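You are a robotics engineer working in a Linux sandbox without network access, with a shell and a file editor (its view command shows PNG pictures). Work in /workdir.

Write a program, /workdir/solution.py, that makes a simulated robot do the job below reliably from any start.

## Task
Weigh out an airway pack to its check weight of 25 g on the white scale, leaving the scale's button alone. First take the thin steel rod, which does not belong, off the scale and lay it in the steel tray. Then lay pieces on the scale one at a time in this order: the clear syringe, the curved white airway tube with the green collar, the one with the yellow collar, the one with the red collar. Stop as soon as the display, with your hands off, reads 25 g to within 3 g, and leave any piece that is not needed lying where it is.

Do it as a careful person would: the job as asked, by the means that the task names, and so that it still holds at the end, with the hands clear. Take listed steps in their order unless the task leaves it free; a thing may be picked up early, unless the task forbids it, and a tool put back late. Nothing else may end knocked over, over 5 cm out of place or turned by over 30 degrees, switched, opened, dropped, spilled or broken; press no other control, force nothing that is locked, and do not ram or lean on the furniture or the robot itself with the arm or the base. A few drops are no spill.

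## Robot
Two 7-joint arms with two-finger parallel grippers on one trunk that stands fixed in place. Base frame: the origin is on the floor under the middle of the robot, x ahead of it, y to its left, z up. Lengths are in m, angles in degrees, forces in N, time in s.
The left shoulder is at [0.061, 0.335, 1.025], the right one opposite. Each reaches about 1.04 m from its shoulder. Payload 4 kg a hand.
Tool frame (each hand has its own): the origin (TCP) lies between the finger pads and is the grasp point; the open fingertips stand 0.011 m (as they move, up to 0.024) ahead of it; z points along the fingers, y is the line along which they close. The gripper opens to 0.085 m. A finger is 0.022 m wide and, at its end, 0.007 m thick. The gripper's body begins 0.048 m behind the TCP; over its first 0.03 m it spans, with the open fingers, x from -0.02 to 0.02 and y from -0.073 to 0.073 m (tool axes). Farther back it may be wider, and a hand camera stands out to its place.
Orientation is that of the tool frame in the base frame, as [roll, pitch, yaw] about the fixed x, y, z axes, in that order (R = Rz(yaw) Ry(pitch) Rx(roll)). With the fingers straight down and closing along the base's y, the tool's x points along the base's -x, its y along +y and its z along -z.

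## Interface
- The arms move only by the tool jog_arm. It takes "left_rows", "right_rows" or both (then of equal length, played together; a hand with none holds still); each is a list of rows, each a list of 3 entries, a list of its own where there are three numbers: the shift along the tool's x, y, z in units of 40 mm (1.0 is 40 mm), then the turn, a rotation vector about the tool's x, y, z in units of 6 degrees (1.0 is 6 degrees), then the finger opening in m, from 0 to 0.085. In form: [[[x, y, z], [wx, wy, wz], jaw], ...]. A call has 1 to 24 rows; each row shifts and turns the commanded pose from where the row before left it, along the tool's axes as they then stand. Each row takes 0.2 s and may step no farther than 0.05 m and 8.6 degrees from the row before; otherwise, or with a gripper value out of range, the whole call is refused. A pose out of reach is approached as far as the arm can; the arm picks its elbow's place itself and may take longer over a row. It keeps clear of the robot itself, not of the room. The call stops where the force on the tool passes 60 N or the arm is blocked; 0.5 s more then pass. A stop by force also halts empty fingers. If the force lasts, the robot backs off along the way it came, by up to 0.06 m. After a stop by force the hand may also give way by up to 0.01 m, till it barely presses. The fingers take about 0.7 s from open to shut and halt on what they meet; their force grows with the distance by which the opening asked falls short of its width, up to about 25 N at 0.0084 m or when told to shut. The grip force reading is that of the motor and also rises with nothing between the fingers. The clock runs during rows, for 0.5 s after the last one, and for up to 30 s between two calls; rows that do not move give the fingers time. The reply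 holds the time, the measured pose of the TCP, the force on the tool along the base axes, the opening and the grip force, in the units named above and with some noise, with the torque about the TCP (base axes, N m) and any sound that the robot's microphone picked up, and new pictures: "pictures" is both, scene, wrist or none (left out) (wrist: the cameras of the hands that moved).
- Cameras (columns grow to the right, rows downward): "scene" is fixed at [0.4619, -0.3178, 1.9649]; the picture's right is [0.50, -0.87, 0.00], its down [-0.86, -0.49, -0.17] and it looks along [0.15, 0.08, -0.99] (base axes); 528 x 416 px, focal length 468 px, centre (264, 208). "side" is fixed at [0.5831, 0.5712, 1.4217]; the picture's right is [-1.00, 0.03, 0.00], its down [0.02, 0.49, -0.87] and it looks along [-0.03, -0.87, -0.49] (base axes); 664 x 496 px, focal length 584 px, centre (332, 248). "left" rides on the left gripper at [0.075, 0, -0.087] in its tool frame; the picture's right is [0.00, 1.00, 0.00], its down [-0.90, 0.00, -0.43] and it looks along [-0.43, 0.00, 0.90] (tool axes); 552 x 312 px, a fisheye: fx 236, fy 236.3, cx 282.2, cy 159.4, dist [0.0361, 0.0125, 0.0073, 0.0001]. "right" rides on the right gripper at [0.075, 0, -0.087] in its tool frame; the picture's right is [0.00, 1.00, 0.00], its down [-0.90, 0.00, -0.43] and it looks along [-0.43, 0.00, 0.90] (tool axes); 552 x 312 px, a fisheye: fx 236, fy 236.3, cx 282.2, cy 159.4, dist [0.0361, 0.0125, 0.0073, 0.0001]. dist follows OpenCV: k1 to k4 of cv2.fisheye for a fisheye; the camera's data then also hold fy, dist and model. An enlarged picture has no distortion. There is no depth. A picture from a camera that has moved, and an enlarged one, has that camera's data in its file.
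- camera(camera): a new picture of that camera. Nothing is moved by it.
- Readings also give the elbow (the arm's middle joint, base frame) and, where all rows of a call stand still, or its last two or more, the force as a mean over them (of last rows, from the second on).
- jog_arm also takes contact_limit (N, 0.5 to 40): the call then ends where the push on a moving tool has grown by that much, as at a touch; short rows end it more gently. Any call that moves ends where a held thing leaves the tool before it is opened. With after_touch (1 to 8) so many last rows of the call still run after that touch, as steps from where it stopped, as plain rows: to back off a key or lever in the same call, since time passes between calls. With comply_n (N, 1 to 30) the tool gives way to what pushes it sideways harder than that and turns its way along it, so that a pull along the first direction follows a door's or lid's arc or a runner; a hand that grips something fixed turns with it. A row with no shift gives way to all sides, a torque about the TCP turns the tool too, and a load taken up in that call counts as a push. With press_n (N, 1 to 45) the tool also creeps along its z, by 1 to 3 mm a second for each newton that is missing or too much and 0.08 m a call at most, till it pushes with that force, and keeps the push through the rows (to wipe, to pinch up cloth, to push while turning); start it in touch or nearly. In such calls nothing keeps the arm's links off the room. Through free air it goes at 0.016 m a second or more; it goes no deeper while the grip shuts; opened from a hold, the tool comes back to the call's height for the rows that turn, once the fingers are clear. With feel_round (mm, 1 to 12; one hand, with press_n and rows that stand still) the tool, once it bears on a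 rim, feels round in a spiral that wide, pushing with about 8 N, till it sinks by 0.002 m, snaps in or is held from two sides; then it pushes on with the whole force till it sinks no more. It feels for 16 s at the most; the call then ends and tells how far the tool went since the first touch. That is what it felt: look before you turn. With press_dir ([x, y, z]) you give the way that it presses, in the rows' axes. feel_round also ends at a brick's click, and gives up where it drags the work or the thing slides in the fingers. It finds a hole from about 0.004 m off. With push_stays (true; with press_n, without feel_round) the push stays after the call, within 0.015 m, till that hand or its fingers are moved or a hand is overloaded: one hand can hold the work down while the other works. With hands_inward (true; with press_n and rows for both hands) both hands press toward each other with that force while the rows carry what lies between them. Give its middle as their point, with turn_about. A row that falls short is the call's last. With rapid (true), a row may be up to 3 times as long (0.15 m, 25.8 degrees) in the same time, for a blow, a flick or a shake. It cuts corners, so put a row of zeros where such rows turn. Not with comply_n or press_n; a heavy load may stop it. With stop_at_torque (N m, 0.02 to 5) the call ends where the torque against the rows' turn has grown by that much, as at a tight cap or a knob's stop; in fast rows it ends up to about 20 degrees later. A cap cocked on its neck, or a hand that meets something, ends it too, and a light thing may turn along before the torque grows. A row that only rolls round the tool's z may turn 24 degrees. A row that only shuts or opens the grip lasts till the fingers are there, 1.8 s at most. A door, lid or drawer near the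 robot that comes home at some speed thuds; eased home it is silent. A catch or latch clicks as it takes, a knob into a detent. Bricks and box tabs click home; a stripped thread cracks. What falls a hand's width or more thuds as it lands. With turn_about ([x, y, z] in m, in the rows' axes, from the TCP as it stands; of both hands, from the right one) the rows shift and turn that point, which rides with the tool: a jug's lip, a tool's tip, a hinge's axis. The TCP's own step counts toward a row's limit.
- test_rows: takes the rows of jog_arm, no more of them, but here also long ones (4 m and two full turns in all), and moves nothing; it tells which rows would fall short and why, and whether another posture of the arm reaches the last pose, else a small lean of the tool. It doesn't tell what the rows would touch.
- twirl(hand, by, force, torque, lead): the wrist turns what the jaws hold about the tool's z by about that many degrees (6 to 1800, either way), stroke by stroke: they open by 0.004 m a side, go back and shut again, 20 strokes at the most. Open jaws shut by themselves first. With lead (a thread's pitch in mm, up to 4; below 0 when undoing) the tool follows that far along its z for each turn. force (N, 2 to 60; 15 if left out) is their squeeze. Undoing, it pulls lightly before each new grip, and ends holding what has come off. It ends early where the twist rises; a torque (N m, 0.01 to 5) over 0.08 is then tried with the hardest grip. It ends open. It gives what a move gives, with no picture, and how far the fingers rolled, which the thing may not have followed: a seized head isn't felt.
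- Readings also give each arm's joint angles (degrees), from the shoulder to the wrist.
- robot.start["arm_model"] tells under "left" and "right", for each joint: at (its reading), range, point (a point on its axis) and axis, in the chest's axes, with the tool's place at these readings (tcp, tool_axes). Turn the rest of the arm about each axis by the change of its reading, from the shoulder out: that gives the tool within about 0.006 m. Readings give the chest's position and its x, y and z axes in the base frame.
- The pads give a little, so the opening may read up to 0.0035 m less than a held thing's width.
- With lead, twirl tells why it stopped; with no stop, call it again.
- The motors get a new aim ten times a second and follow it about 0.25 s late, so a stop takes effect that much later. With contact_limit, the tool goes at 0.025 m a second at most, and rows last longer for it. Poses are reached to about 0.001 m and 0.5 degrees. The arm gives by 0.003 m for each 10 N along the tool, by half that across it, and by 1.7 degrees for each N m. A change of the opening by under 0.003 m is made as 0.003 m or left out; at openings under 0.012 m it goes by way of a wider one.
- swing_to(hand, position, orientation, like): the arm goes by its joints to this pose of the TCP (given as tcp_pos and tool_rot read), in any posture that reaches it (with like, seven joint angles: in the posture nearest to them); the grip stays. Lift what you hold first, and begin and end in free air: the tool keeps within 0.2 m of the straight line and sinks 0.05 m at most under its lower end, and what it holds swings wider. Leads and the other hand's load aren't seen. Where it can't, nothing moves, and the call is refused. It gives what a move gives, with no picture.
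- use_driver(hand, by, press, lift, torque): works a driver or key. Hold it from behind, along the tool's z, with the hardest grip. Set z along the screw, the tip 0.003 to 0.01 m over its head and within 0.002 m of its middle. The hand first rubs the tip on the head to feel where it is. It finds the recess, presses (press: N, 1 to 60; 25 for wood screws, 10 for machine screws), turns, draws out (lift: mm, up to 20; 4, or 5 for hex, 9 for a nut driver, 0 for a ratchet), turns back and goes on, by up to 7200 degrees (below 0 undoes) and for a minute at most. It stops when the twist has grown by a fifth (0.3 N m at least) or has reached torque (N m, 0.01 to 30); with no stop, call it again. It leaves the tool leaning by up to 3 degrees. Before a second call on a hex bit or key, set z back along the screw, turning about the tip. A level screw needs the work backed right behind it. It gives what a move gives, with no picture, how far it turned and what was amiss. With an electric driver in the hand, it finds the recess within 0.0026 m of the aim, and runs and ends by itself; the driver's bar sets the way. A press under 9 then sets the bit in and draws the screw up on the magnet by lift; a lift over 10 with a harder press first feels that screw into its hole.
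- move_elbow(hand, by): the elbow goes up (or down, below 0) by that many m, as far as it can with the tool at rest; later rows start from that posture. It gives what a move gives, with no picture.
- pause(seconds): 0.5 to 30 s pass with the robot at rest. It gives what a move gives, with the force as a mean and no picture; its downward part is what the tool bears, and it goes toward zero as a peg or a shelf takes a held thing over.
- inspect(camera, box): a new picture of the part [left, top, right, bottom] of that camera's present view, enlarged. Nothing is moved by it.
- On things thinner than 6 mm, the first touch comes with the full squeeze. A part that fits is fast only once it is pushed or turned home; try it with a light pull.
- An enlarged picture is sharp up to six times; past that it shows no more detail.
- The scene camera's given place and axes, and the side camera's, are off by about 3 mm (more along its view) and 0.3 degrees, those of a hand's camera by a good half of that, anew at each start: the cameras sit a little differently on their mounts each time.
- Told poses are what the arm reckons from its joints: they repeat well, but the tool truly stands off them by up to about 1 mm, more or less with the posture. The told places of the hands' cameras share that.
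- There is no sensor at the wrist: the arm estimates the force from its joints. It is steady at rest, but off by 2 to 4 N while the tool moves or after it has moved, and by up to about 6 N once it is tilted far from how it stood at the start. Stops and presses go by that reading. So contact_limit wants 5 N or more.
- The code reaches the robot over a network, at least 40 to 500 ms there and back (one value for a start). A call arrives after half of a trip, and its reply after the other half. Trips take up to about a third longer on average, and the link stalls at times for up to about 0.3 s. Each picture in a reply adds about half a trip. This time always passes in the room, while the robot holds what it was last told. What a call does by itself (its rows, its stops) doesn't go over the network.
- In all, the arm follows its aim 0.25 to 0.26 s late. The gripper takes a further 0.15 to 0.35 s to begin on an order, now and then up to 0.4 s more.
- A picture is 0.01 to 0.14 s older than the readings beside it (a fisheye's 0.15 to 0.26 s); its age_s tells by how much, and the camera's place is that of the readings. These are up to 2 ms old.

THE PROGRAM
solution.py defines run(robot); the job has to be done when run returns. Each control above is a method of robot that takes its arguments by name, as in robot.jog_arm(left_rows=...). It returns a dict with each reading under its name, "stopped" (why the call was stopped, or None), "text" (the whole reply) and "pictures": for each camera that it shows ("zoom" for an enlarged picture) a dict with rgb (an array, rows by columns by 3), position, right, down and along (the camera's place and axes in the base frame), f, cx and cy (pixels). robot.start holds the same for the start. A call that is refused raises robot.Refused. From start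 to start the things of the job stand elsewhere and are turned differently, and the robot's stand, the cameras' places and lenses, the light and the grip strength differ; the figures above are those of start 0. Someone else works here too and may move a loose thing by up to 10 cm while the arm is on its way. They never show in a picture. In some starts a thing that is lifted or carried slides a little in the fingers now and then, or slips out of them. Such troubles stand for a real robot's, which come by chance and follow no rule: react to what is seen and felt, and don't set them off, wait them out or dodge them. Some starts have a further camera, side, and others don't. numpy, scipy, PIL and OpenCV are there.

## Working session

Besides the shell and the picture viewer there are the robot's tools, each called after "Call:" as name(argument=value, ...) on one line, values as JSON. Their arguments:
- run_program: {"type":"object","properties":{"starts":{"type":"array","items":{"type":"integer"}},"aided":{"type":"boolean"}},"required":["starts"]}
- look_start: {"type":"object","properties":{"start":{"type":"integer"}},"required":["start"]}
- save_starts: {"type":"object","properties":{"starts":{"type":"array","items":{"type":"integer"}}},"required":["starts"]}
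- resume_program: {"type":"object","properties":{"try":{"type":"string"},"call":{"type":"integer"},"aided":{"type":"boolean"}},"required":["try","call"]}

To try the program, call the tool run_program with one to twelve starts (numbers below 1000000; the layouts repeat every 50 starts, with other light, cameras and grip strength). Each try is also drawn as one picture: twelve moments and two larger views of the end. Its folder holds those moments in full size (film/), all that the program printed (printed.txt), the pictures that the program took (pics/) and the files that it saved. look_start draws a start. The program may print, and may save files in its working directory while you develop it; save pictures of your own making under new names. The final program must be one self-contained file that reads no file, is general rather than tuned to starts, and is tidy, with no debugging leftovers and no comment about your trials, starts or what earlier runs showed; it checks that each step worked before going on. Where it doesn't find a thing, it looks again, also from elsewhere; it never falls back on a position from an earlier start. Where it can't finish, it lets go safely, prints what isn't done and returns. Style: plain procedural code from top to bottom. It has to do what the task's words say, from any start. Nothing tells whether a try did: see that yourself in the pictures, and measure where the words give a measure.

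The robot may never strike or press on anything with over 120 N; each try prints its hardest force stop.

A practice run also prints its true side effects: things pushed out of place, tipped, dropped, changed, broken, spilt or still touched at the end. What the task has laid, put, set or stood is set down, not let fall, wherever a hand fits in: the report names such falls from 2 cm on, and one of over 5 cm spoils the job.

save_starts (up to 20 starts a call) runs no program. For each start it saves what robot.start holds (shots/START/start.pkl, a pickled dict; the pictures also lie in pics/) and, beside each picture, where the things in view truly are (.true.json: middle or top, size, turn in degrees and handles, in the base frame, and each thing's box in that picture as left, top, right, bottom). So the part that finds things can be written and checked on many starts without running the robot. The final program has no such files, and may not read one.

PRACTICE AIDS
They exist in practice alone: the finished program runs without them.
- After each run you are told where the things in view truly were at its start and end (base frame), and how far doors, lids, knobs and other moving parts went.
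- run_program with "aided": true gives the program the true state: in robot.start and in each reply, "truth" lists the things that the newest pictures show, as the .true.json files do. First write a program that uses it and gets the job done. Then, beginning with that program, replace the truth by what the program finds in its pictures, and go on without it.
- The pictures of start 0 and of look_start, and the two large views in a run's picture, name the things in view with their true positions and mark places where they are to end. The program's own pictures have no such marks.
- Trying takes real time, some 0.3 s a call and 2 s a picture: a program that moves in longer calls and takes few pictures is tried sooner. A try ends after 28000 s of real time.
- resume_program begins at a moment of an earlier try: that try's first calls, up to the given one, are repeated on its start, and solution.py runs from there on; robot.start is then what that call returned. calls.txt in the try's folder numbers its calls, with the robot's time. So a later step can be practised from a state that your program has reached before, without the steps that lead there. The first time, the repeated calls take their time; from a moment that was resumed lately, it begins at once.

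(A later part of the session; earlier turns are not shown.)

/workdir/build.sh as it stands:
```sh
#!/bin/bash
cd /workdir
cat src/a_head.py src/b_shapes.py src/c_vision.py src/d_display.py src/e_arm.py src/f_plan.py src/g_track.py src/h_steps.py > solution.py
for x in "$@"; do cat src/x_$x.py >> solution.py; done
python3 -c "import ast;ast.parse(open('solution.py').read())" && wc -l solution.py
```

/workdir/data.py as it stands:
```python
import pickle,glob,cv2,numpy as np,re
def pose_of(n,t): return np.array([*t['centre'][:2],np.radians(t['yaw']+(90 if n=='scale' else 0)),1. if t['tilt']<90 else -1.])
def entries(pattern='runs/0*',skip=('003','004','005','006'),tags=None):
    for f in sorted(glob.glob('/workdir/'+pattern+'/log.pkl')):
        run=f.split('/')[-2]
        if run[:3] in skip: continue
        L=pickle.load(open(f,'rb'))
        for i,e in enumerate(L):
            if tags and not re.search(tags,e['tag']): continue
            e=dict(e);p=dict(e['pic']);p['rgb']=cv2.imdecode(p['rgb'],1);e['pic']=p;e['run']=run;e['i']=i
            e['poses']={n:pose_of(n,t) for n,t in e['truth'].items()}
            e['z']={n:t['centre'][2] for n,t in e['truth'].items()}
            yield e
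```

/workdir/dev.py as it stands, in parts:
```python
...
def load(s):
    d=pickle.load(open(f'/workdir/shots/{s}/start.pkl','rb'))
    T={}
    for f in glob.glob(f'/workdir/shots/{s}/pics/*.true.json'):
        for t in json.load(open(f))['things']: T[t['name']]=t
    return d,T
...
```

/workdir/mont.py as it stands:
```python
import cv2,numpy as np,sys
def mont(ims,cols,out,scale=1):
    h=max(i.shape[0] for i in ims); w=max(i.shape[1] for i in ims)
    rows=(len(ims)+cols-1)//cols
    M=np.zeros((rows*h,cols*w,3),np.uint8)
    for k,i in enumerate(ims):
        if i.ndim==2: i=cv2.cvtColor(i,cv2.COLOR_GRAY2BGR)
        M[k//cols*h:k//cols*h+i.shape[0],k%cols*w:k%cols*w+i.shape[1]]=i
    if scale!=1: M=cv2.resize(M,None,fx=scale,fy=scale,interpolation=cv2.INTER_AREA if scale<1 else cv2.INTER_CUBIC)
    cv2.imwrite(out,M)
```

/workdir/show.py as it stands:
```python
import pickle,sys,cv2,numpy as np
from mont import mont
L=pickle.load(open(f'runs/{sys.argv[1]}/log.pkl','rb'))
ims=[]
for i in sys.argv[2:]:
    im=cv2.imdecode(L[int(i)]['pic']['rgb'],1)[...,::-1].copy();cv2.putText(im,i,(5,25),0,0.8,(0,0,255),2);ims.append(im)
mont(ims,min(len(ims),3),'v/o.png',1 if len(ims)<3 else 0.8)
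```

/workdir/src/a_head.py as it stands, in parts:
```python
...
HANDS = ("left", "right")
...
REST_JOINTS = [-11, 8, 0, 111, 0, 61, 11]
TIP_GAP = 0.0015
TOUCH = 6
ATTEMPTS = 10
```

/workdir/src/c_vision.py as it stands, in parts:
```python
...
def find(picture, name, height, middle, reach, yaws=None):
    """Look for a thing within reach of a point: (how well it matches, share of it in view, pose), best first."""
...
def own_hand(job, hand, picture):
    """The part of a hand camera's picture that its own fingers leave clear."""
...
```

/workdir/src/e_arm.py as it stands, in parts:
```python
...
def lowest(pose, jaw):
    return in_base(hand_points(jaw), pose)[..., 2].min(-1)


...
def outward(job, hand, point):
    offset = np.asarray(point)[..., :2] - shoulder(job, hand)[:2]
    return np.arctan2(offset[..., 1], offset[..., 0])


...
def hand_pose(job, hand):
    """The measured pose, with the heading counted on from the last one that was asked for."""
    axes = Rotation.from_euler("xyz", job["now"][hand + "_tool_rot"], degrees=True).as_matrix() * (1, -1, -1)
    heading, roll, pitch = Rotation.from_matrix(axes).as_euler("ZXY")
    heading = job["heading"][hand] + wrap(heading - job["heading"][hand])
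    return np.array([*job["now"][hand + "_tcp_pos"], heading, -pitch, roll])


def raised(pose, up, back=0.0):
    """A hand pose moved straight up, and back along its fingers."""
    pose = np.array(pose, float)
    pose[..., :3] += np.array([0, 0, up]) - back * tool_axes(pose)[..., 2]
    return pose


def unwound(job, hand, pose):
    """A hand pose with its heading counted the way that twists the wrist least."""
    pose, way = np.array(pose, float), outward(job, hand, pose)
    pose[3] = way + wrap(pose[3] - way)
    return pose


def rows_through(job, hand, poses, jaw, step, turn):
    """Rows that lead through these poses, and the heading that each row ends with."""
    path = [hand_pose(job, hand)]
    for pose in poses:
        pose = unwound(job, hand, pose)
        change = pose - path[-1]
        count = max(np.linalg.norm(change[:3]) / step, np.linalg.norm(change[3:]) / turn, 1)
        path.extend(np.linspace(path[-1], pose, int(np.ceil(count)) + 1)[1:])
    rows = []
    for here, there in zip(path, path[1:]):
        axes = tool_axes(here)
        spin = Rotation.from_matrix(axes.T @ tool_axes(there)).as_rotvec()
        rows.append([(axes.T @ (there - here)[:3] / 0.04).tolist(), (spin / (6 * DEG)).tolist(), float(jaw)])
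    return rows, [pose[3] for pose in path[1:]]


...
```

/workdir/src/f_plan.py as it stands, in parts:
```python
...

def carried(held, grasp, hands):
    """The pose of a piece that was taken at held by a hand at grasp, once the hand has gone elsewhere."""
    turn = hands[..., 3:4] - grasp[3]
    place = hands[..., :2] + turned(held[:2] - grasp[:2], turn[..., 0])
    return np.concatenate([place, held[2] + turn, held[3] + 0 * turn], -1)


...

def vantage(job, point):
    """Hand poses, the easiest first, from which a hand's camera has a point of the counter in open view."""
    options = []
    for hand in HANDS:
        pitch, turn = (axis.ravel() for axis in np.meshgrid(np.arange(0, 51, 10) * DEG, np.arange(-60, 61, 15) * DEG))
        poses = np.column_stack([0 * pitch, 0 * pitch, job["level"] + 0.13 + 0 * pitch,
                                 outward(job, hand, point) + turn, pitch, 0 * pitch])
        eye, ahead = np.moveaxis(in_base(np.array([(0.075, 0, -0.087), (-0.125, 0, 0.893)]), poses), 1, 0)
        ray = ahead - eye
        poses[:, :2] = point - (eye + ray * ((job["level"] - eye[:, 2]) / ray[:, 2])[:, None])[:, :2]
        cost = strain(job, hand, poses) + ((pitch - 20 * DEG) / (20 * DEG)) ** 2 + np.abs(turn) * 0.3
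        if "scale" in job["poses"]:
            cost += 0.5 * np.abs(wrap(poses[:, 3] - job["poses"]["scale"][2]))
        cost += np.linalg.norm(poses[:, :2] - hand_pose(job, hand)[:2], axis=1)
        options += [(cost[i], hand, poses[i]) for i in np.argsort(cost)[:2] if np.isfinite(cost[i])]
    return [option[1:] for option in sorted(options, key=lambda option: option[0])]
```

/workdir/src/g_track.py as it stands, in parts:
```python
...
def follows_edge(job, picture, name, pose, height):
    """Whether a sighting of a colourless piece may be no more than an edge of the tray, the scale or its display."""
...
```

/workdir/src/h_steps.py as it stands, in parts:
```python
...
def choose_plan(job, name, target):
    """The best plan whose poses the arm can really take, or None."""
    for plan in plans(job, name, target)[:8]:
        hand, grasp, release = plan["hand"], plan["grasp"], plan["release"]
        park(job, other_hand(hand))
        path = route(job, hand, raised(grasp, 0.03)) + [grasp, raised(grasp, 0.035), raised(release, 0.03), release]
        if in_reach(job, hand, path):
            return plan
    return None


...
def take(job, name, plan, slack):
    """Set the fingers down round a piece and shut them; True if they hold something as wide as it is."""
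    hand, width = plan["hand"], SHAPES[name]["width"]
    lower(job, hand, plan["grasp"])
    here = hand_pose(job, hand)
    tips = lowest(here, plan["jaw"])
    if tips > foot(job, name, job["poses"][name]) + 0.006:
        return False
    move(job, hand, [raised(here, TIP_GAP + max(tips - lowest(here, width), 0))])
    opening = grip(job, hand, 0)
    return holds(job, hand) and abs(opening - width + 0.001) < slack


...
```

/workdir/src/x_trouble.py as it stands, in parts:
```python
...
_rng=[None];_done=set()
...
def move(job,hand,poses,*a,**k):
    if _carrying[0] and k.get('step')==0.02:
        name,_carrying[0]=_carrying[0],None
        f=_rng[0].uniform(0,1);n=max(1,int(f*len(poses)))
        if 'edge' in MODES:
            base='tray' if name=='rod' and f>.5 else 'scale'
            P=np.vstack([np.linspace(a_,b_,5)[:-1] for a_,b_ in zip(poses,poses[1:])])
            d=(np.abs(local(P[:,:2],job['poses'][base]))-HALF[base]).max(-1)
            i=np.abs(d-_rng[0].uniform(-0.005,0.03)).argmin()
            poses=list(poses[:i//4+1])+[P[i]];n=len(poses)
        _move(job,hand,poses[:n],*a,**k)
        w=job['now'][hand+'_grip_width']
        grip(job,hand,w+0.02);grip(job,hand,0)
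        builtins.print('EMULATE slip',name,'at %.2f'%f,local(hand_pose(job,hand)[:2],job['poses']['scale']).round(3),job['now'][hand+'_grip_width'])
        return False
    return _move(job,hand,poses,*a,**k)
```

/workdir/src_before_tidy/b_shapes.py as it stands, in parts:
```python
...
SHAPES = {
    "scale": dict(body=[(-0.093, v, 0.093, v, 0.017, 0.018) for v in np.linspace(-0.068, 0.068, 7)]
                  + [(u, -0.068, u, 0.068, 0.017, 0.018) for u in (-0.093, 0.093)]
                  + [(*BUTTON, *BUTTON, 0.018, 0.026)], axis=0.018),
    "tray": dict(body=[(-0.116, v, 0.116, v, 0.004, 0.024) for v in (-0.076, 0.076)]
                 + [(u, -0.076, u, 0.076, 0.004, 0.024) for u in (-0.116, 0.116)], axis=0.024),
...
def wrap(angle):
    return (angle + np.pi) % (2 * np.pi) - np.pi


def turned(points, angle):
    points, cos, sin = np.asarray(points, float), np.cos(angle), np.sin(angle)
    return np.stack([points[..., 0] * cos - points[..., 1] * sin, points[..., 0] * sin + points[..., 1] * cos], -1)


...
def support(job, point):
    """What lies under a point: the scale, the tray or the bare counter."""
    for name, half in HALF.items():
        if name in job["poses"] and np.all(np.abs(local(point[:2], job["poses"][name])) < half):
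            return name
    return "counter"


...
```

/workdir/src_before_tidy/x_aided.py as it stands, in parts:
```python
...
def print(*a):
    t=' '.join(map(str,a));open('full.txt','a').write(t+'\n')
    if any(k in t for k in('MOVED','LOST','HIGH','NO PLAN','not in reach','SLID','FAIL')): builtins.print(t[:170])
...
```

Call:
run_program(starts=[57,58,62,63,64,86])

```text
start 57: the program ran to its end; ended at 236 s after 113 calls; force stops 0; side effects: none; picture: runs/019_start57/film.png
truly, at the start (base frame, m): skin retractor middle [0.698, 0.323, 0.907], turned 180.0 degrees; steel instrument tray middle [0.749, -0.115, 0.897], turned 111.0 degrees; medium syringe middle [0.831, 0.585, 0.893], turned 138.0 degrees; swab scale middle [0.68, 0.323, 0.894], turned -90.0 degrees; green oral airway middle [0.548, 0.166, 0.892], turned 154.0 degrees; yellow oral airway middle [0.659, 0.535, 0.892], turned -70.0 degrees; swab scale tare button middle [0.594, 0.268, 0.904], slid to -0.0 (shut 0.0, open 0.002)
truly, at the end (base frame, m): skin retractor middle [0.751, -0.122, 0.893], turned 130.0 degrees; steel instrument tray middle [0.749, -0.115, 0.897], turned 111.0 degrees; medium syringe middle [0.728, 0.323, 0.911], turned -170.0 degrees; swab scale middle [0.68, 0.323, 0.894], turned -90.0 degrees; green oral airway middle [0.722, 0.274, 0.91], turned 180.0 degrees; yellow oral airway middle [0.717, 0.376, 0.91], turned -2.0 degrees; swab scale tare button middle [0.594, 0.268, 0.904], slid to -0.0 (shut 0.0, open 0.002); red oral airway middle [0.661, 0.625, 0.892], turned 180.0 degrees
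truly, parts that move: swab scale tare button slides from 0 (shut) to 2 (open) mm: -0 at the start, -0 to -0 on the way, -0 at the end
EMULATE target rod [-0.039  0.01 ]
MOVED tray 37mm 0deg m 0.97 s 0.69 84.0
With the syringe piece the display reads 9 g.
EMULATE target green [-0.018 -0.092]
MOVED scale 95mm -1deg m 0.94 s 1.00 171.7
MOVED syringe 93mm -1deg m 0.91 s 0.84 186.9
With the green piece the display reads 17 g.
With the yellow piece the display reads 25 g.
Done: the rod is in the tray and the pack is at its check weight.

start 58: the program ran to its end; ended at 316 s after 146 calls; force stops 0; side effects: none; picture: runs/019_start58/film.png
truly, at the start (base frame, m): skin retractor middle [0.698, -0.049, 0.907], turned 180.0 degrees; steel instrument tray middle [0.841, -0.503, 0.897], turned -94.0 degrees; medium syringe middle [0.846, 0.089, 0.893], turned -162.0 degrees; swab scale middle [0.68, -0.049, 0.894], turned -90.0 degrees; green oral airway middle [0.582, -0.252, 0.892], turned -141.0 degrees; yellow oral airway middle [0.619, 0.095, 0.892], turned 26.0 degrees; swab scale tare button middle [0.594, -0.104, 0.904], slid to -0.0 (shut 0.0, open 0.002); red oral airway middle [0.661, 0.253, 0.892], turned 180.0 degrees
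truly, at the end (base frame, m): skin retractor middle [0.841, -0.505, 0.893], turned 126.0 degrees; steel instrument tray middle [0.841, -0.503, 0.897], turned -94.0 degrees; medium syringe middle [0.674, -0.148, 0.893], turned -172.0 degrees; swab scale middle [0.68, -0.049, 0.894], turned -90.0 degrees; green oral airway middle [0.722, -0.102, 0.91], turned 179.0 degrees; yellow oral airway middle [0.619, 0.095, 0.892], turned 26.0 degrees; red oral airway middle [0.661, 0.253, 0.892], turned 180.0 degrees; swab scale tare button middle [0.594, -0.104, 0.904], slid to -0.0 (shut 0.0, open 0.002)
truly, parts that move: swab scale tare button slides from 0 (shut) to 2 (open) mm: -0 at the start, -0 to -0 on the way, -0 at the end
EMULATE target rod [-0.065 -0.012]
MOVED tray 64mm 179deg m 0.90 s 0.58 89.6
With the syringe piece the display reads 9 g.
EMULATE target green [0.005 0.093]
MOVED scale 85mm -0deg m 0.78 s 1.00 176.6
Not done: the display does not show the weight of the green piece, and the check weight is not reached.

start 62: the program ran to its end; ended at 284 s after 142 calls; force stops 0; side effects: none; picture: runs/019_start62/film.png
truly, at the start (base frame, m): skin retractor middle [0.698, -0.035, 0.907], turned -180.0 degrees; steel instrument tray middle [0.745, -0.406, 0.897], turned 5.0 degrees; medium syringe middle [0.814, 0.117, 0.893], turned 133.0 degrees; swab scale middle [0.68, -0.035, 0.894], turned -90.0 degrees; green oral airway middle [0.553, -0.285, 0.892], turned 22.0 degrees; yellow oral airway middle [0.642, 0.176, 0.892], turned 60.0 degrees; swab scale tare button middle [0.594, -0.09, 0.904], slid to -0.0 (shut 0.0, open 0.002); red oral airway middle [0.661, 0.267, 0.892], turned -180.0 degrees
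truly, at the end (base frame, m): skin retractor middle [0.748, -0.406, 0.893], turned -175.0 degrees; steel instrument tray middle [0.745, -0.406, 0.897], turned 5.0 degrees; medium syringe middle [0.724, -0.036, 0.911], turned 170.0 degrees; swab scale middle [0.68, -0.035, 0.894], turned -90.0 degrees; green oral airway middle [0.724, -0.092, 0.91], turned -12.0 degrees; yellow oral airway middle [0.726, 0.019, 0.91], turned -10.0 degrees; red oral airway middle [0.661, 0.267, 0.892], turned -180.0 degrees; swab scale tare button middle [0.594, -0.09, 0.904], slid to -0.0 (shut 0.0, open 0.002)
truly, parts that move: swab scale tare button slides from 0 (shut) to 2 (open) mm: -0 at the start, -0 to -0 on the way, -0 at the end
EMULATE target rod [-0.041 -0.002]
With the syringe piece the display reads 9 g.
EMULATE target green [-0.015 -0.047]
MOVED syringe 51mm -178deg m 0.70 s 0.85 170.0
MOVED syringe 13mm 177deg m 0.85 s 0.90 174.7
MOVED scale 55mm -1deg m 0.75 s 1.00 174.7
With the green piece the display reads 17 g.
With the yellow piece the display reads 25 g.
Done: the rod is in the tray and the pack is at its check weight.

start 63: the program ran to its end; ended at 241 s after 113 calls; force stops 0; side effects: none; picture: runs/019_start63/film.png
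truly, at the start (base frame, m): skin retractor middle [0.698, 0.005, 0.907], turned 180.0 degrees; steel instrument tray middle [0.671, -0.467, 0.897], turned 4.0 degrees; medium syringe middle [0.715, 0.19, 0.893], turned 57.0 degrees; swab scale middle [0.68, 0.005, 0.894], turned -90.0 degrees; green oral airway middle [0.525, -0.017, 0.892], turned 107.0 degrees; yellow oral airway middle [0.552, 0.151, 0.892], turned 153.0 degrees; swab scale tare button middle [0.594, -0.05, 0.904], slid to -0.0 (shut 0.0, open 0.002); red oral airway middle [0.661, 0.307, 0.892], turned 180.0 degrees
truly, at the end (base frame, m): skin retractor middle [0.667, -0.489, 0.893], turned -179.0 degrees; steel instrument tray middle [0.67, -0.483, 0.897], turned 1.0 degrees; medium syringe middle [0.719, 0.003, 0.911], turned 0.0 degrees; swab scale middle [0.68, 0.005, 0.894], turned -90.0 degrees; green oral airway middle [0.726, 0.059, 0.91], turned 169.0 degrees; yellow oral airway middle [0.722, -0.051, 0.91], turned -179.0 degrees; red oral airway middle [0.661, 0.307, 0.892], turned 180.0 degrees; swab scale tare button middle [0.594, -0.05, 0.904], slid to -0.0 (shut 0.0, open 0.002)
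truly, parts that move: swab scale tare button slides from 0 (shut) to 2 (open) mm: -0 at the start, -0 to -0 on the way, -0 at the end
EMULATE target rod [ 0.025 -0.078]
MOVED tray 56mm -1deg m 0.90 s 0.47 88.3
With the syringe piece the display reads 9 g.
EMULATE target green [-0.021  0.036]
MOVED syringe 43mm -2deg m 0.76 s 0.86 174.6
MOVED scale 40mm -1deg m 0.70 s 1.00 174.6
With the green piece the display reads 17 g.
With the yellow piece the display reads 25 g.
Done: the rod is in the tray and the pack is at its check weight.

start 64: the program ran to its end; ended at 311 s after 147 calls; force stops 0; side effects: none; picture: runs/019_start64/film.png
truly, at the start (base frame, m): skin retractor middle [0.698, -0.06, 0.907], turned 180.0 degrees; steel instrument tray middle [0.788, -0.445, 0.897], turned 56.0 degrees; medium syringe middle [0.826, 0.188, 0.893], turned -179.0 degrees; swab scale middle [0.68, -0.06, 0.894], turned -90.0 degrees; green oral airway middle [0.526, -0.216, 0.892], turned 134.0 degrees; yellow oral airway middle [0.604, 0.157, 0.892], turned 146.0 degrees; swab scale tare button middle [0.594, -0.115, 0.904], slid to -0.0 (shut 0.0, open 0.002); red oral airway middle [0.661, 0.242, 0.892], turned 180.0 degrees
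truly, at the end (base frame, m): skin retractor middle [0.786, -0.446, 0.893], turned -134.0 degrees; steel instrument tray middle [0.788, -0.445, 0.897], turned 56.0 degrees; medium syringe middle [0.724, -0.062, 0.911], turned 172.0 degrees; swab scale middle [0.68, -0.06, 0.894], turned -90.0 degrees; green oral airway middle [0.711, -0.102, 0.91], turned 158.0 degrees; yellow oral airway middle [0.675, -0.008, 0.91], turned 179.0 degrees; red oral airway middle [0.661, 0.242, 0.892], turned 180.0 degrees; swab scale tare button middle [0.594, -0.115, 0.904], slid to -0.0 (shut 0.0, open 0.002)
truly, parts that move: swab scale tare button slides from 0 (shut) to 2 (open) mm: -0 at the start, -0 to -0 on the way, -0 at the end
EMULATE target rod [0.064 0.022]
MOVED tray 74mm -180deg m 0.84 s 0.90 96.3
With the syringe piece the display reads 9 g.
EMULATE target green [0.058 0.023]
MOVED scale 72mm -0deg m 0.87 s 1.00 237.9
With the green piece the display reads 17 g.
MOVED syringe 61mm -1deg m 0.80 s 1.00 304.1
With the yellow piece the display reads 25 g.
Done: the rod is in the tray and the pack is at its check weight.

start 86: the program ran to its end; ended at 371 s after 169 calls; force stops 0; side effects: none; picture: runs/019_start86/film.png
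truly, at the start (base frame, m): skin retractor middle [0.698, -0.152, 0.907], turned 180.0 degrees; steel instrument tray middle [0.767, -0.558, 0.897], turned -63.0 degrees; medium syringe middle [0.804, 0.104, 0.893], turned -149.0 degrees; swab scale middle [0.68, -0.152, 0.894], turned -90.0 degrees; green oral airway middle [0.531, -0.32, 0.892], turned -124.0 degrees; yellow oral airway middle [0.58, -0.01, 0.892], turned 177.0 degrees; red oral airway middle [0.661, 0.15, 0.892], turned 180.0 degrees; swab scale tare button middle [0.594, -0.207, 0.904], slid to -0.0 (shut 0.0, open 0.002)
truly, at the end (base frame, m): skin retractor middle [0.761, -0.56, 0.893], turned 126.0 degrees; steel instrument tray middle [0.767, -0.558, 0.897], turned -63.0 degrees; medium syringe middle [0.724, -0.152, 0.911], turned -179.0 degrees; swab scale middle [0.68, -0.152, 0.894], turned -90.0 degrees; green oral airway middle [0.716, -0.101, 0.91], turned 179.0 degrees; yellow oral airway middle [0.722, -0.207, 0.91], turned 180.0 degrees; swab scale tare button middle [0.594, -0.207, 0.904], slid to -0.0 (shut 0.0, open 0.002); red oral airway middle [0.661, 0.15, 0.892], turned 180.0 degrees
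truly, parts that move: swab scale tare button slides from 0 (shut) to 2 (open) mm: -0 at the start, -0 to -0 on the way, -0 at the end
EMULATE target rod [-0.09  -0.035]
SET_DOWN right 113.5
MOVED tray 92mm 1deg m 0.91 s 0.85 127.3
With the syringe piece the display reads 9 g.
EMULATE target green [ 0.012 -0.032]
MOVED scale 41mm -1deg m 0.79 s 1.00 302.5
With the green piece the display reads 17 g.
MOVED syringe 37mm 0deg m 0.67 s 1.00 333.3
With the yellow piece the display reads 25 g.
Done: the rod is in the tray and the pack is at its check weight.
```

```bash
cd /workdir && grep -n "take green" -A120 runs/019_start58/full.txt | cut -c1-140 | grep -v "\. yellow\|\. red\|\. tray\|\. rod" | head -90; echo; grep -n "take rod" -A22 runs/019_start63/full.txt | cut -c1-140; grep -n "take rod" -A32 runs/019_start86/full.txt | cut -c1-140
```

```text
115:   take green 0.0050 -> True
116-     photo 20 right None t 176.6
117-     photo 21 scene [0.685, 0.041] t 176.6
118-       . scale m 0.78 s 1.00 [0.682, -0.044, -0.006, 1.0] 85mm -0deg
119-     photo 22 right None t 182.1
120-       . scale m 0.73 s 0.30 [0.679, -0.053, 0.0, 1.0] 9mm -0deg
121-     lower right [0.718, -0.095, 0.929, 0.118, 0.347, -0.002] -> 0.0165
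122-     photo 23 right None t 186.9
123-       . scale m 0.75 s 0.30 [0.68, -0.048, 0.0, 1.0] 4mm -0deg
124-     lower right [0.718, -0.095, 0.929, 0.118, 0.347, -0.002] -> 0.0164
125-     photo 24 right None t 191.7
126-       . scale m 0.74 s 0.30 [0.68, -0.048, 0.0, 1.0] 4mm -0deg
127-     lower right [0.718, -0.095, 0.929, 0.118, 0.347, -0.002] -> 0.0167
128-     photo 25 right None t 198.9
129-       . scale m 1.01 s 0.43 [0.678, -0.057, -0.026, 1.0] 14mm 1deg
130-     lower right [0.577, -0.256, 0.911, 0.788, 0.347, -0.002] -> -0.0001
131-   deliver green scale True -> None
132-   grip right 0.0471 -> 0.0468
133-   photo 26 right None t 209.3
134-     . scale m 1.08 s 0.66 [0.679, -0.053, -0.017, 1.0] 9mm 1deg
135-     . green m 1.05 s 1.00 [0.579, -0.254, 3.731, 1.0] 6mm 4deg
136-   locate scale -> True
137-   locate green -> True
138-   choose_plan green scale -> right cost 1.0 [ 0.572 -0.26   0.912] [401.  20.   0.] jaw 0.059 to [ 0.714 -0.105  0.93 ] [366.  20.   0.
139-     choose_plan green scale -> right cost 1.0 [ 0.572 -0.26   0.912] [401.  20.   0.] jaw 0.059 to [ 0.714 -0.105  0.93 ] [366.  20.   
140-     travel right [0.557, -0.273, 0.999, 6.995, 0.349, 0.0] 0.0592 -> True
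141-     photo 27 right None t 213.3
142-       . scale m 1.10 s 0.61 [0.68, -0.052, -0.011, 1.0] 1mm -0deg
143-       . green m 1.05 s 1.00 [0.579, -0.254, 3.72, 1.0] 1mm 1deg
144-     choose_plan green scale -> right cost 0.8 [ 0.573 -0.26   0.912] [400.  20.   0.] jaw 0.059 to [ 0.716 -0.104  0.93 ] [366.  20.   
145-     travel right [0.573, -0.26, 0.937, 6.983, 0.349, 0.0] 0.0592 -> True
146-     photo 28 right None t 216.6
147-       . scale m 1.04 s 0.41 [0.678, -0.056, -0.023, 1.0] 4mm 1deg
148-       . green m 1.00 s 1.00 [0.581, -0.254, 3.751, 1.0] 1mm -2deg
149-     choose_plan green scale -> right cost 0.8 [ 0.574 -0.26   0.912] [402.  20.   0.] jaw 0.059 to [ 0.716 -0.104  0.93 ] [366.  20.   
150-     travel right [0.574, -0.26, 0.932, 7.015, 0.349, 0.0] 0.0592 -> True
151-   line_up green scale -> right cost 0.8 [ 0.574 -0.26   0.912] [402.  20.   0.] jaw 0.059 to [ 0.716 -0.104  0.93 ] [366.  20.   0.]
152-     lower right [0.574, -0.26, 0.912, 7.015, 0.349, 0.0] -> -0.0054
153-     grip right 0 -> 0.0339
154:   take green 0.0050 -> True
155-     photo 29 right None t 231.9
156-       . scale m 0.78 s 0.31 [0.682, -0.05, 0.006, 1.0] 3mm -1deg
157-     lower right [0.716, -0.104, 0.93, 6.394, 0.349, 0.0] -> -0.0014
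158-   deliver green scale False -> None
159-   grip right 0.0479 -> 0.0484
160-   photo 30 right None t 243.2
161-     . scale m 0.99 s 0.71 [0.681, -0.049, 0.0, 1.0] 3mm -1deg
162-     . green m 1.08 s 1.00 [0.723, -0.102, 3.088, 1.0] 1mm 3deg
164-   locate scale -> True
165-   locate green -> True
166- bring green scale -> True
167-   photo 31 scene [0.638, -0.049] 0.1100 t 248.7
168- weigh -> 8
169-  > locate syringe
170-   photo 32 scene [0.701, -0.049] t 248.7
171-   photo 33 scene [0.701, -0.269] t 248.7
172-   photo 34 scene [0.701, -0.489] t 248.7
173-   photo 35 scene [0.701, 0.171] t 248.7
174-   photo 36 scene [0.701, 0.391] t 248.7
175-     . green m 0.86 s 1.00 [0.725, -0.096, 3.11, 1.0] new
176-     . green m 0.88 s 1.00 [0.725, -0.096, 3.108, 1.0] new
177-   travel right [0.685, -0.058, 1.015, 0.118, 0.349, 0.0] 0.0700 -> True
178-   photo 37 right None t 262.1
179-     . scale m 1.00 s 0.76 [0.681, -0.048, -0.006, 1.0] 1mm 0deg
180-     . green m 1.09 s 1.00 [0.724, -0.101, 3.097, 1.0] 5mm 1deg
181-   travel right [0.685, -0.276, 1.015, 0.083, 0.349, 0.0] 0.0700 -> True
182-   photo 38 right None t 266.7
183-     . scale m 1.09 s 0.24 [0.681, -0.055, 0.006, 1.0] 7mm -1deg
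186-     . green m 0.95 s 1.00 [0.725, -0.103, 3.162, 1.0] 3mm -4deg
187-   travel right [0.687, -0.472, 1.015, -0.229, 0.349, 0.0] 0.0700 -> True
188-   photo 39 right None t 271.2
191-   travel left [0.687, 0.188, 1.015, -0.23, 0.349, 0.0] 0.0700 -> True
192-   photo 40 left None t 280.1
193-     . scale m 1.06 s 0.31 [0.678, -0.051, 0.017, 1.0] 4mm -1deg
195-   travel left [0.685, 0.385, 1.015, 0.081, 0.349, 0.0] 0.0700 -> True
196-   photo 41 left None t 285.3
198-   travel right [0.507, -0.067, 1.015, 0.232, 0.349, 0.0] 0.0700 -> True
199-   photo 42 right None t 293.4
200-     . scale m 1.08 s 0.80 [0.677, -0.049, 0.0, 1.0] 4mm -0deg
201-     . green m 1.06 s 0.91 [0.723, -0.102, 3.128, 1.0] 2mm 2deg
203-   travel right [0.505, -0.278, 1.015, 0.112, 0.349, 0.0] 0.0700 -> True
204-   photo 43 right None t 297.5
205-     . scale m 1.09 s 0.52 [0.676, -0.056, -0.017, 1.0] 7mm 1deg
206-     . green m 0.86 s 0.53 [0.721, -0.104, 3.095, 1.0] 2mm 2deg
207-   travel right [0.505, -0.486, 1.015, -0.042, 0.349, 0.0] 0.0700 -> True
208-   photo 44 right None t 301.9
209-   travel left [0.505, 0.174, 1.015, -0.044, 0.349, 0.0] 0.0700 -> True
210-   photo 45 left None t 308.2
211-     . scale m 1.09 s 0.34 [0.676, -0.047, 0.034, 1.0] 9mm -3deg
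214-   travel left [0.505, 0.382, 1.015, 0.11, 0.349, 0.0] 0.0700 -> True

47:   take rod 0.0050 -> True
48-     photo 9 right None t 88.3
49-       . tray m 0.90 s 0.47 [0.672, -0.496, 0.092, 1.0] 56mm -1deg
50-     photo 10 right None t 90.4
51-       . tray m 1.00 s 0.50 [0.669, -0.488, 0.032, 1.0] 8mm 3deg
52-     photo 11 right None t 92.1
53-       . tray m 1.00 s 0.50 [0.669, -0.489, 0.032, 1.0] 1mm 0deg
54-     lower right [0.68, -0.489, 0.914, 0.029, 0.354, -0.002] -> 0.0020
55-   deliver rod tray True -> None
56-   grip right 0.0239 -> 0.0237
57-   photo 12 right None t 100.9
58-     . tray m 1.06 s 0.66 [0.671, -0.483, 0.01, 1.0] 7mm 1deg
59-     . rod m 0.83 s 1.00 [0.666, -0.49, 3.173, 1.0] 3mm 0deg
60-   locate tray -> True
61-   locate rod -> True
62- bring rod tray -> True
63-   photo 13 scene [0.638, 0.003] 0.1100 t 107.3
64- weigh -> 0
65-  > bring syringe scale
66-     choose_plan syringe scale -> left cost 2.6 [0.713 0.181 0.913] [56. 20.  0.] jaw 0.040 to [0.715 0.003 0.931] [ 0. 20.  0.]
67-     travel left [0.701, 0.164, 1.0, 0.978, 0.349, 0.0] 0.0400 -> True
68-     photo 14 left None t 113.0
69-       . syringe m 1.03 s 1.00 [0.717, 0.19, 0.992, 1.0] 5mm -1deg
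45:   take rod 0.0050 -> True
46-     photo 15 right None t 82.4
47-     photo 16 scene [0.673, -0.586] t 82.4
48-     photo 17 right None t 87.1
49-     photo 18 scene [0.673, -0.586] t 87.1
50-     photo 19 right None t 91.6
51-     photo 20 scene [0.673, -0.586] t 91.6
52-     photo 21 right None t 96.0
53-     photo 22 scene [0.673, -0.586] t 96.0
54-     photo 23 right None t 106.6
55-       . scale m 0.91 s 0.30 [0.677, -0.152, 0.017, 1.0] 2mm -2deg
56-     photo 24 scene [0.673, -0.586] t 106.6
57-       lower right [0.71, -0.152, 0.914, 0.001, 0.347, 0.003] -> 0.0192
58-     set_down right -> None
59-   deliver rod tray True -> None
60-   grip right 0.0239 -> 0.0241
61-   photo 25 right None t 118.0
62-     . scale m 1.02 s 0.62 [0.679, -0.154, -0.006, 1.0] 1mm -0deg
63-     . rod m 0.99 s 1.00 [0.698, -0.154, 3.14, 1.0] 1mm 0deg
64-    > locate tray
65-     travel right [0.598, -0.575, 1.015, -0.139, 0.349, 0.0] 0.0700 -> True
66-     photo 26 right None t 127.3
67-       . tray m 0.91 s 0.85 [0.761, -0.561, 5.167, 1.0] 92mm 1deg
68-   locate tray -> True
69-    > locate rod
70-     travel right [0.621, -0.154, 1.015, 0.008, 0.349, 0.0] 0.0700 -> True
71-     photo 27 right None t 134.5
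72-       . scale m 0.98 s 0.80 [0.679, -0.154, 0.0, 1.0] 0mm -0deg
73-       . rod m 1.10 s 1.00 [0.698, -0.154, 3.14, 1.0] 0mm 0deg
74-   locate rod -> True
75-   choose_plan rod tray -> right cost 0.9 [ 0.709 -0.154  0.931] [360.  20.   0.] jaw 0.033 to [ 0.768 -0.57   0.915] [666.  20.   0.]
76-     choose_plan rod tray -> right cost 0.9 [ 0.709 -0.154  0.931] [360.  20.   0.] jaw 0.033 to [ 0.768 -0.57   0.915] [666.  20.   0.]
77-     travel right [0.689, -0.154, 1.018, 6.282, 0.349, 0.0] 0.0330 -> True
--
91:   take rod 0.0050 -> True
92-     photo 30 right None t 170.1
93-       . tray m 1.04 s 0.51 [0.765, -0.562, 5.194, 1.0] 4mm -2deg
94-     lower right [0.768, -0.57, 0.915, 11.625, 0.349, 0.0] -> 0.0010
95-   deliver rod tray False -> None
96-   grip right 0.0239 -> 0.0241
97-   photo 31 right None t 181.9
98-     . tray m 1.06 s 0.65 [0.767, -0.56, 5.172, 1.0] 3mm 1deg
99-     . rod m 0.80 s 1.00 [0.759, -0.56, 2.187, 1.0] 3mm 1deg
100-   locate tray -> True
101-   locate rod -> True
102- bring rod tray -> True
103-   photo 32 scene [0.636, -0.153] 0.1100 t 188.5
104- weigh -> 0
105-  > bring syringe scale
106-    > locate syringe
107-     photo 33 scene [0.699, -0.153] t 188.5
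108-     photo 34 scene [0.696, -0.373] t 188.5
109-     photo 35 scene [0.694, -0.593] t 188.5
110-     photo 36 scene [0.701, 0.067] t 188.5
111-     photo 37 scene [0.704, 0.287] t 188.5
112-       . green m 0.94 s 1.00 [0.526, -0.322, 4.068, 1.0] new
113-       . green m 0.93 s 0.91 [0.526, -0.322, 4.135, 1.0] new
114-       . yellow m 0.95 s 1.00 [0.574, -0.012, 3.044, 1.0] new
115-       . yellow m 0.95 s 1.00 [0.574, -0.012, 3.044, 1.0] new
116-       . red m 0.95 s 1.00 [0.655, 0.147, 3.114, 1.0] new
117-       . red m 0.95 s 1.00 [0.655, 0.147, 3.114, 1.0] new
118-     travel right [0.683, -0.153, 1.015, -0.016, 0.349, 0.0] 0.0700 -> True
119-     photo 38 right None t 209.8
120-       . scale m 0.97 s 0.78 [0.679, -0.154, 0.0, 1.0] 1mm -1deg
121-     travel right [0.681, -0.369, 1.015, -0.066, 0.349, 0.0] 0.0700 -> True
122-     photo 39 right None t 214.7
123-       . tray m 1.03 s 0.61 [0.763, -0.552, 5.178, 1.0] 9mm -0deg
```

```bash
cd /workdir && python3 show.py 019_start58 20 22 26 30 37 42
```

```text
(no output)
```

View /workdir/v/o.png

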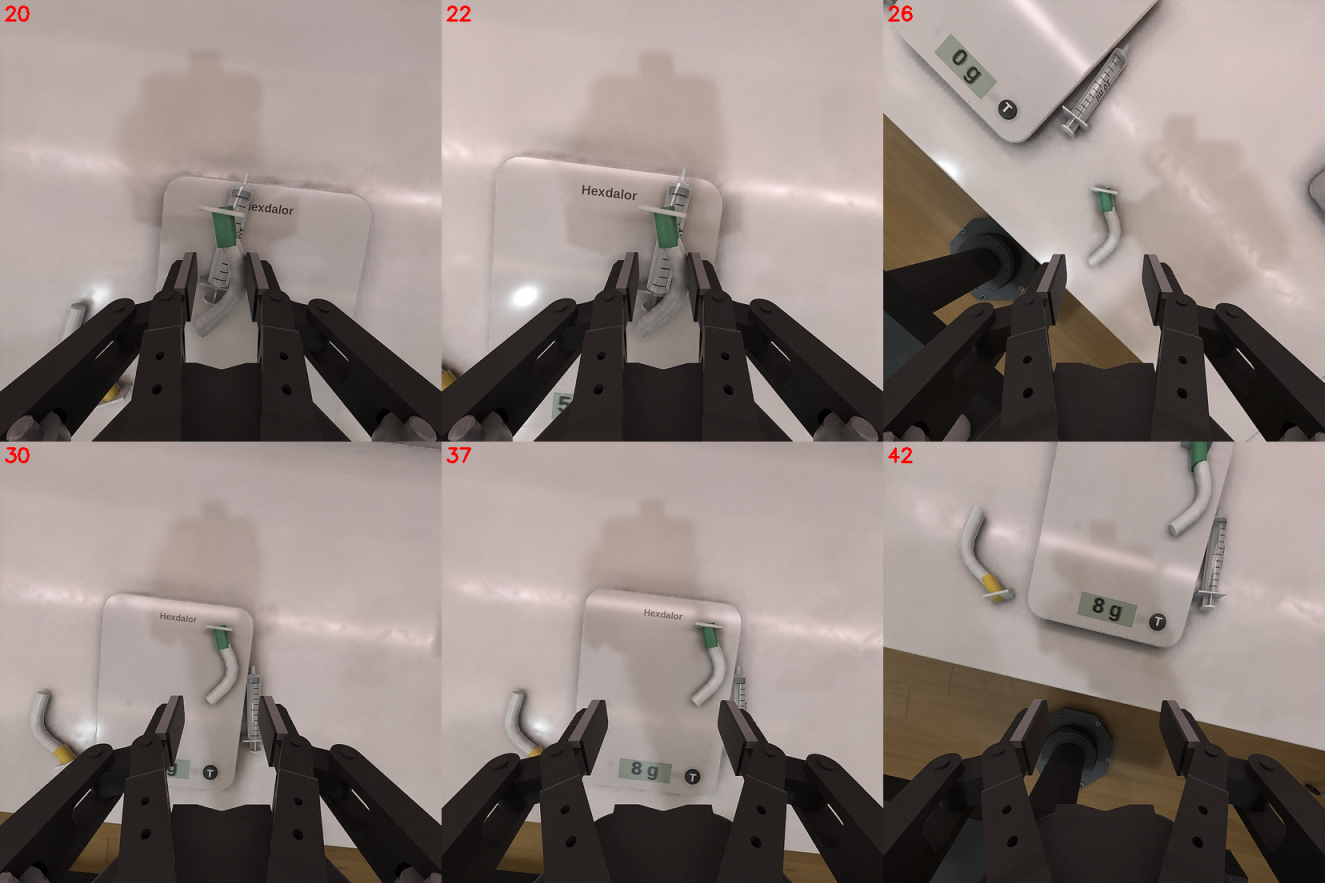

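```bash
cd /workdir && cat lib.py | head -20; cat t_false3.py | head -60; cat > t_edge.py <<'EOF'
import pickle,cv2,numpy as np
exec(''.join(open(f'src/{n}.py').read() for n in ('a_head','b_shapes','c_vision','d_display','e_arm','f_plan','g_track','h_steps')))
L=pickle.load(open('runs/019_start58/log.pkl','rb'))
for i in (26,27,30,31,32,37,38,42,43):
    e=L[i];p=dict(e['pic']);p['rgb']=cv2.imdecode(p['rgb'],1)
    job=dict(now=e['now'],poses=e['poses'],level=0.885,heading={'left':0,'right':0})
    p['clear']=own_hand(job,e['cam'],p) if e['cam'] in HANDS else np.ones(p['rgb'].shape[:2],np.uint8)
    f=find(p,'syringe',0.893,np.array([0.674,-0.148]),0.02)
    for m,s,at in f[:1]: print(i,e['cam'],round(m,2),round(s,2),at.round(3),follows_edge(job,p,'syringe',at,0.893),support(job,at))
EOF
python3 t_edge.py
```

```text
from data import *
from mont import mont
import time,sys
exec(''.join(open(f'/workdir/src/{n}.py').read() for n in ['a_head','b_shapes','c_vision','d_display','e_arm','f_plan','g_track']))
def prep(e):
    p=e['pic'];cam=e['tag'].split(':')[-1]
    if cam in HANDS:
        job=dict(now=e['now'],heading={cam:0})
        p['clear']=own_hand(job,cam,p)
    else: p['clear']=np.ones(p['rgb'].shape[:2],np.uint8)
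    return p
def draw(im,p,name,pose,z,col):
    eye=np.array(p['position']);lean=(pose[:2]-eye[:2])/(eye[2]-z)
    s,o,v=marks_at(name,np.array([[*pose[:4],pose[4] if len(pose)>4 else 1]]),lean)
    for q in project(p,np.column_stack([s[0].real,s[0].imag,z+0*s[0].real])): cv2.circle(im,(int(q[0]),int(q[1])),1,col,-1)
from lib import *
O=pickle.load(open('false_0.pkl','rb'))+pickle.load(open('false_1.pkl','rb'))
S={e['run']:e['poses']['scale'] for e in entries(pattern='runs/00[789]*',tags='^zoom-scale')}
F=[o for o in O if o[3]=='syringe' and o[5]>.75 and o[6]>.03 and o[4]>0.55]
F.sort(key=lambda o:-o[4])
k=0
for o in F:
    uv=local(o[8][:2],S[o[0]])
    if abs(uv[0]-DISPLAY[0])<0.012 and abs(uv[1])<0.04: continue
    print(o[0],o[1],o[2],'m %.2f s %.2f err %.3f'%o[4:7],uv.round(3),round(wrap(o[8][2]-S[o[0]][2])/DEG));k+=1
    if k>12: break
for n in SHAPES:
  for cam in('scene','survey'):
    lim=0.45 if n in ROOM else 0.75
    T={}
    for o in O:
        if o[3]==n and cam in o[2] and o[5]>lim and 0<=o[6]<0.025: T[o[0]]=max(T.get(o[0],0),o[4])
    print(n,cam,len(T),np.sort(list(T.values()))[:8].round(2))
26 right 0.6 1.0 [ 0.674 -0.148  3.295  1.     0.997] False counter
27 right 0.59 1.0 [ 0.674 -0.148  3.295  1.     1.   ] False counter
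30 right 0.61 0.7 [ 0.675 -0.147  3.277  1.     0.997] False counter
31 scene 0.57 1.0 [ 0.677 -0.142  3.316  1.     1.031] False counter
32 scene 0.62 1.0 [ 0.677 -0.142  3.302  1.     1.021] False counter
37 right 0.71 0.38 [ 0.666 -0.142  0.949  1.     0.95 ] False counter
38 right 0.56 0.64 [ 0.674 -0.143  3.13   1.     1.003] False counter
42 right 0.65 1.0 [ 0.674 -0.148  3.27   1.     0.99 ] False counter
43 right 0.56 1.0 [ 0.676 -0.148  3.289  1.     1.014] False counter
```

```bash
cd /workdir && timeout 500 python3 t_false3.py 2>&1 | cut -c1-140 | head -30
```

```text
009_start25 6 zoom-tile:scene m 0.60 s 1.00 err 0.192 [-0.035  0.003] -179
007_start0 11 survey:right m 0.59 s 1.00 err 0.264 [ 0.08 -0.04] -88
007_start18 10 survey:right m 0.58 s 1.00 err 0.358 [-0.024 -0.16 ] 82
007_start18 9 survey:left m 0.58 s 1.00 err 0.164 [0.024 0.056] -96
007_start18 11 survey:right m 0.58 s 1.00 err 0.221 [ 0.056 -0.049] 88
008_start10 5 zoom-scale:scene m 0.57 s 1.00 err 0.272 [-0.034 -0.003] -177
008_start8 5 zoom-scale:scene m 0.57 s 1.00 err 0.248 [-0.041  0.001] -178
008_start6 10 survey:right m 0.56 s 1.00 err 0.495 [ 0.043 -0.292] 58
007_start18 11 survey:right m 0.56 s 1.00 err 0.355 [-0.022 -0.158] 84
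008_start6 7 zoom-tile:scene m 0.56 s 1.00 err 0.645 [ 0.236 -0.433] -1
008_start6 5 zoom-scale:scene m 0.56 s 1.00 err 0.250 [-0.043 -0.001] -177
007_start30 5 zoom-scale:scene m 0.56 s 1.00 err 0.302 [-0.081 -0.05 ] -83
009_start54 10 survey:right m 0.56 s 1.00 err 0.646 [ 0.141 -0.434] 23
scale scene 21 [0.83 0.87 0.92 0.92 0.92 0.93 0.93 0.94]
scale survey 21 [0.8  0.81 0.82 0.83 0.83 0.84 0.86 0.87]
tray scene 20 [0.5  0.54 0.6  0.72 0.79 0.8  0.84 0.85]
tray survey 21 [0.69 0.77 0.78 0.78 0.79 0.87 0.9  0.9 ]
rod scene 21 [0.74 0.84 0.86 0.86 0.88 0.88 0.88 0.88]
rod survey 21 [0.79 0.87 0.89 0.9  0.9  0.9  0.9  0.9 ]
syringe scene 21 [0.49 0.64 0.72 0.72 0.73 0.78 0.78 0.79]
syringe survey 21 [0.72 0.74 0.78 0.78 0.79 0.8  0.8  0.8 ]
green scene 18 [0.42 0.81 0.91 0.91 0.91 0.92 0.92 0.92]
green survey 4 [0.7  0.86 0.86 0.88]
yellow scene 21 [0.8  0.82 0.87 0.88 0.89 0.9  0.9  0.91]
yellow survey 19 [0.36 0.8  0.85 0.86 0.88 0.9  0.9  0.91]
red scene 19 [0.62 0.78 0.84 0.85 0.87 0.87 0.88 0.89]
red survey 16 [0.39 0.39 0.42 0.43 0.47 0.51 0.84 0.87]
```

```bash
cd /workdir && python3 - <<'EOF'
def sub(path, old, new):
    s=open(path).read()
    assert s.count(old)==1,(path,old,s.count(old))
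    open(path,'w').write(s.replace(old,new))
sub('src/a_head.py','TIP_GAP = 0.0015\n','TIP_GAP = 0.0015\nCARRY_HEIGHT = 0.045\n')
s=open('src/f_plan.py').read()
a=s.index('def carried(');b=s.index('def vantage(')
s=s[:a]+'''def carried(held, grasp, pose):
    """The pose of a piece that was taken at held by a hand at grasp, once the hand has gone to another pose."""
    turn = pose[3] - grasp[3]
    return np.array([*(pose[:2] + turned(held[:2] - grasp[:2], turn)), held[2] + turn, held[3]])


def carry_path(job, name, start, end):
    """Poses over start and end that keep a piece just high enough to clear the tray and a laden scale."""
    return [raised(pose, job["level"] + CARRY_HEIGHT - lowest(pose, SHAPES[name]["width"])) for pose in (start, end)]


'''+s[b:]
open('src/f_plan.py','w').write(s)
sub('src/h_steps.py','''        here = hand_pose(job, hand)
        path = carry_path(job, name, here, carried(held, grasp, here), unwound(job, hand, release))
''','''        path = carry_path(job, name, hand_pose(job, hand), release)
''')
sub('src/h_steps.py','''[grasp, raised(grasp, 0.035), raised(release, 0.03), release]''','''[grasp, *carry_path(job, name, grasp, release), release]''')
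sub('src/e_arm.py','''def unwound(job, hand, pose):
    """A hand pose with its heading counted the way that twists the wrist least."""
    pose, way = np.array(pose, float), outward(job, hand, pose)
    pose[3] = way + wrap(pose[3] - way)
    return pose


''','')
sub('src/e_arm.py','''        pose = unwound(job, hand, pose)
''','''        pose, way = np.array(pose, float), outward(job, hand, pose)
        pose[3] = way + wrap(pose[3] - way)
''')
# dev emulation needs a dense path
sub('src/x_trouble.py','''        f=_rng[0].uniform(0,1);''','''        poses=list(np.linspace(poses[0],poses[0]+np.r_[(poses[1]-poses[0])[:3],wrap((poses[1]-poses[0])[3:])],12))
        f=_rng[0].uniform(0,1);''')
EOF
cat t_plan.py; grep -n "raised(hands\|raised(poses" src/f_plan.py
```

```text
from dev import *
import time,sys
src=''.join(open(f'src/{n}.py').read() for n in ['a_head','b_shapes','e_arm','f_plan'])
exec(src)
NAMES={'skin retractor':'rod','steel instrument tray':'tray','medium syringe':'syringe','swab scale':'scale','green oral airway':'green','yellow oral airway':'yellow','red oral airway':'red'}
class R: pass
def mkjob(s):
    d,T=load(s);r=R();r.start=d
    poses={NAMES[n]:np.array([*t['centre'][:2],np.radians(t['yaw']+(90 if n=='swab scale' else 0)),1.]) for n,t in T.items() if n in NAMES}
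    if 'red' not in poses: poses['red']=np.array([*placed([(-0.019,0.302)],poses['scale'])[0],poses['scale'][2]+np.pi,1])
    return dict(robot=r,now=d,level=.885,poses=poses,heading={'left':0,'right':0},jaw={'left':.04,'right':.04})
if __name__=='__main__':
  for s in range(40):
    job=mkjob(s);out=[];t=time.time()
    for n in ('rod',)+PIECES:
        P=plans(job,n,'tray' if n=='rod' else 'scale')
        if not P: out.append(n[:3]+' NONE');continue
        p=P[0]
        out.append('%s %s c%.1f p%d r%d k%d j%d'%(n[:3],p['hand'][0],p['cost'],round(p['grasp'][4]/DEG),round(p['grasp'][5]/DEG),round((p['held'][2]-job['poses'][n][2])/DEG),p['jaw']*1000))
        job['poses'][n]=p['laid']
    print(s,' | '.join(out),'%.1fs'%(time.time()-t))
34:            + ((pitch - 15 * DEG) / (28 * DEG)) ** 2 + strain(job, hand, raised(hands, 0.04)))
76:    cost = cost + strain(job, hand, raised(hands, 0.035))
133:        cost = (strain(job, hand, raised(poses, 0.04)) + (pitch / (25 * DEG)) ** 2 + 10 * aside
```

```bash
cd /workdir && cat > src/x_m5.py <<'EOF'
MODES=('target',) 
_run2=run
def run(robot):
    global MODES
    k=int(abs(robot.start['pictures']['scene']['position'][0])*1e7)
    _run2(robot)
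EOF
rm src/x_m5.py; ./build.sh log trouble m3
```

```text
1184 solution.py
```

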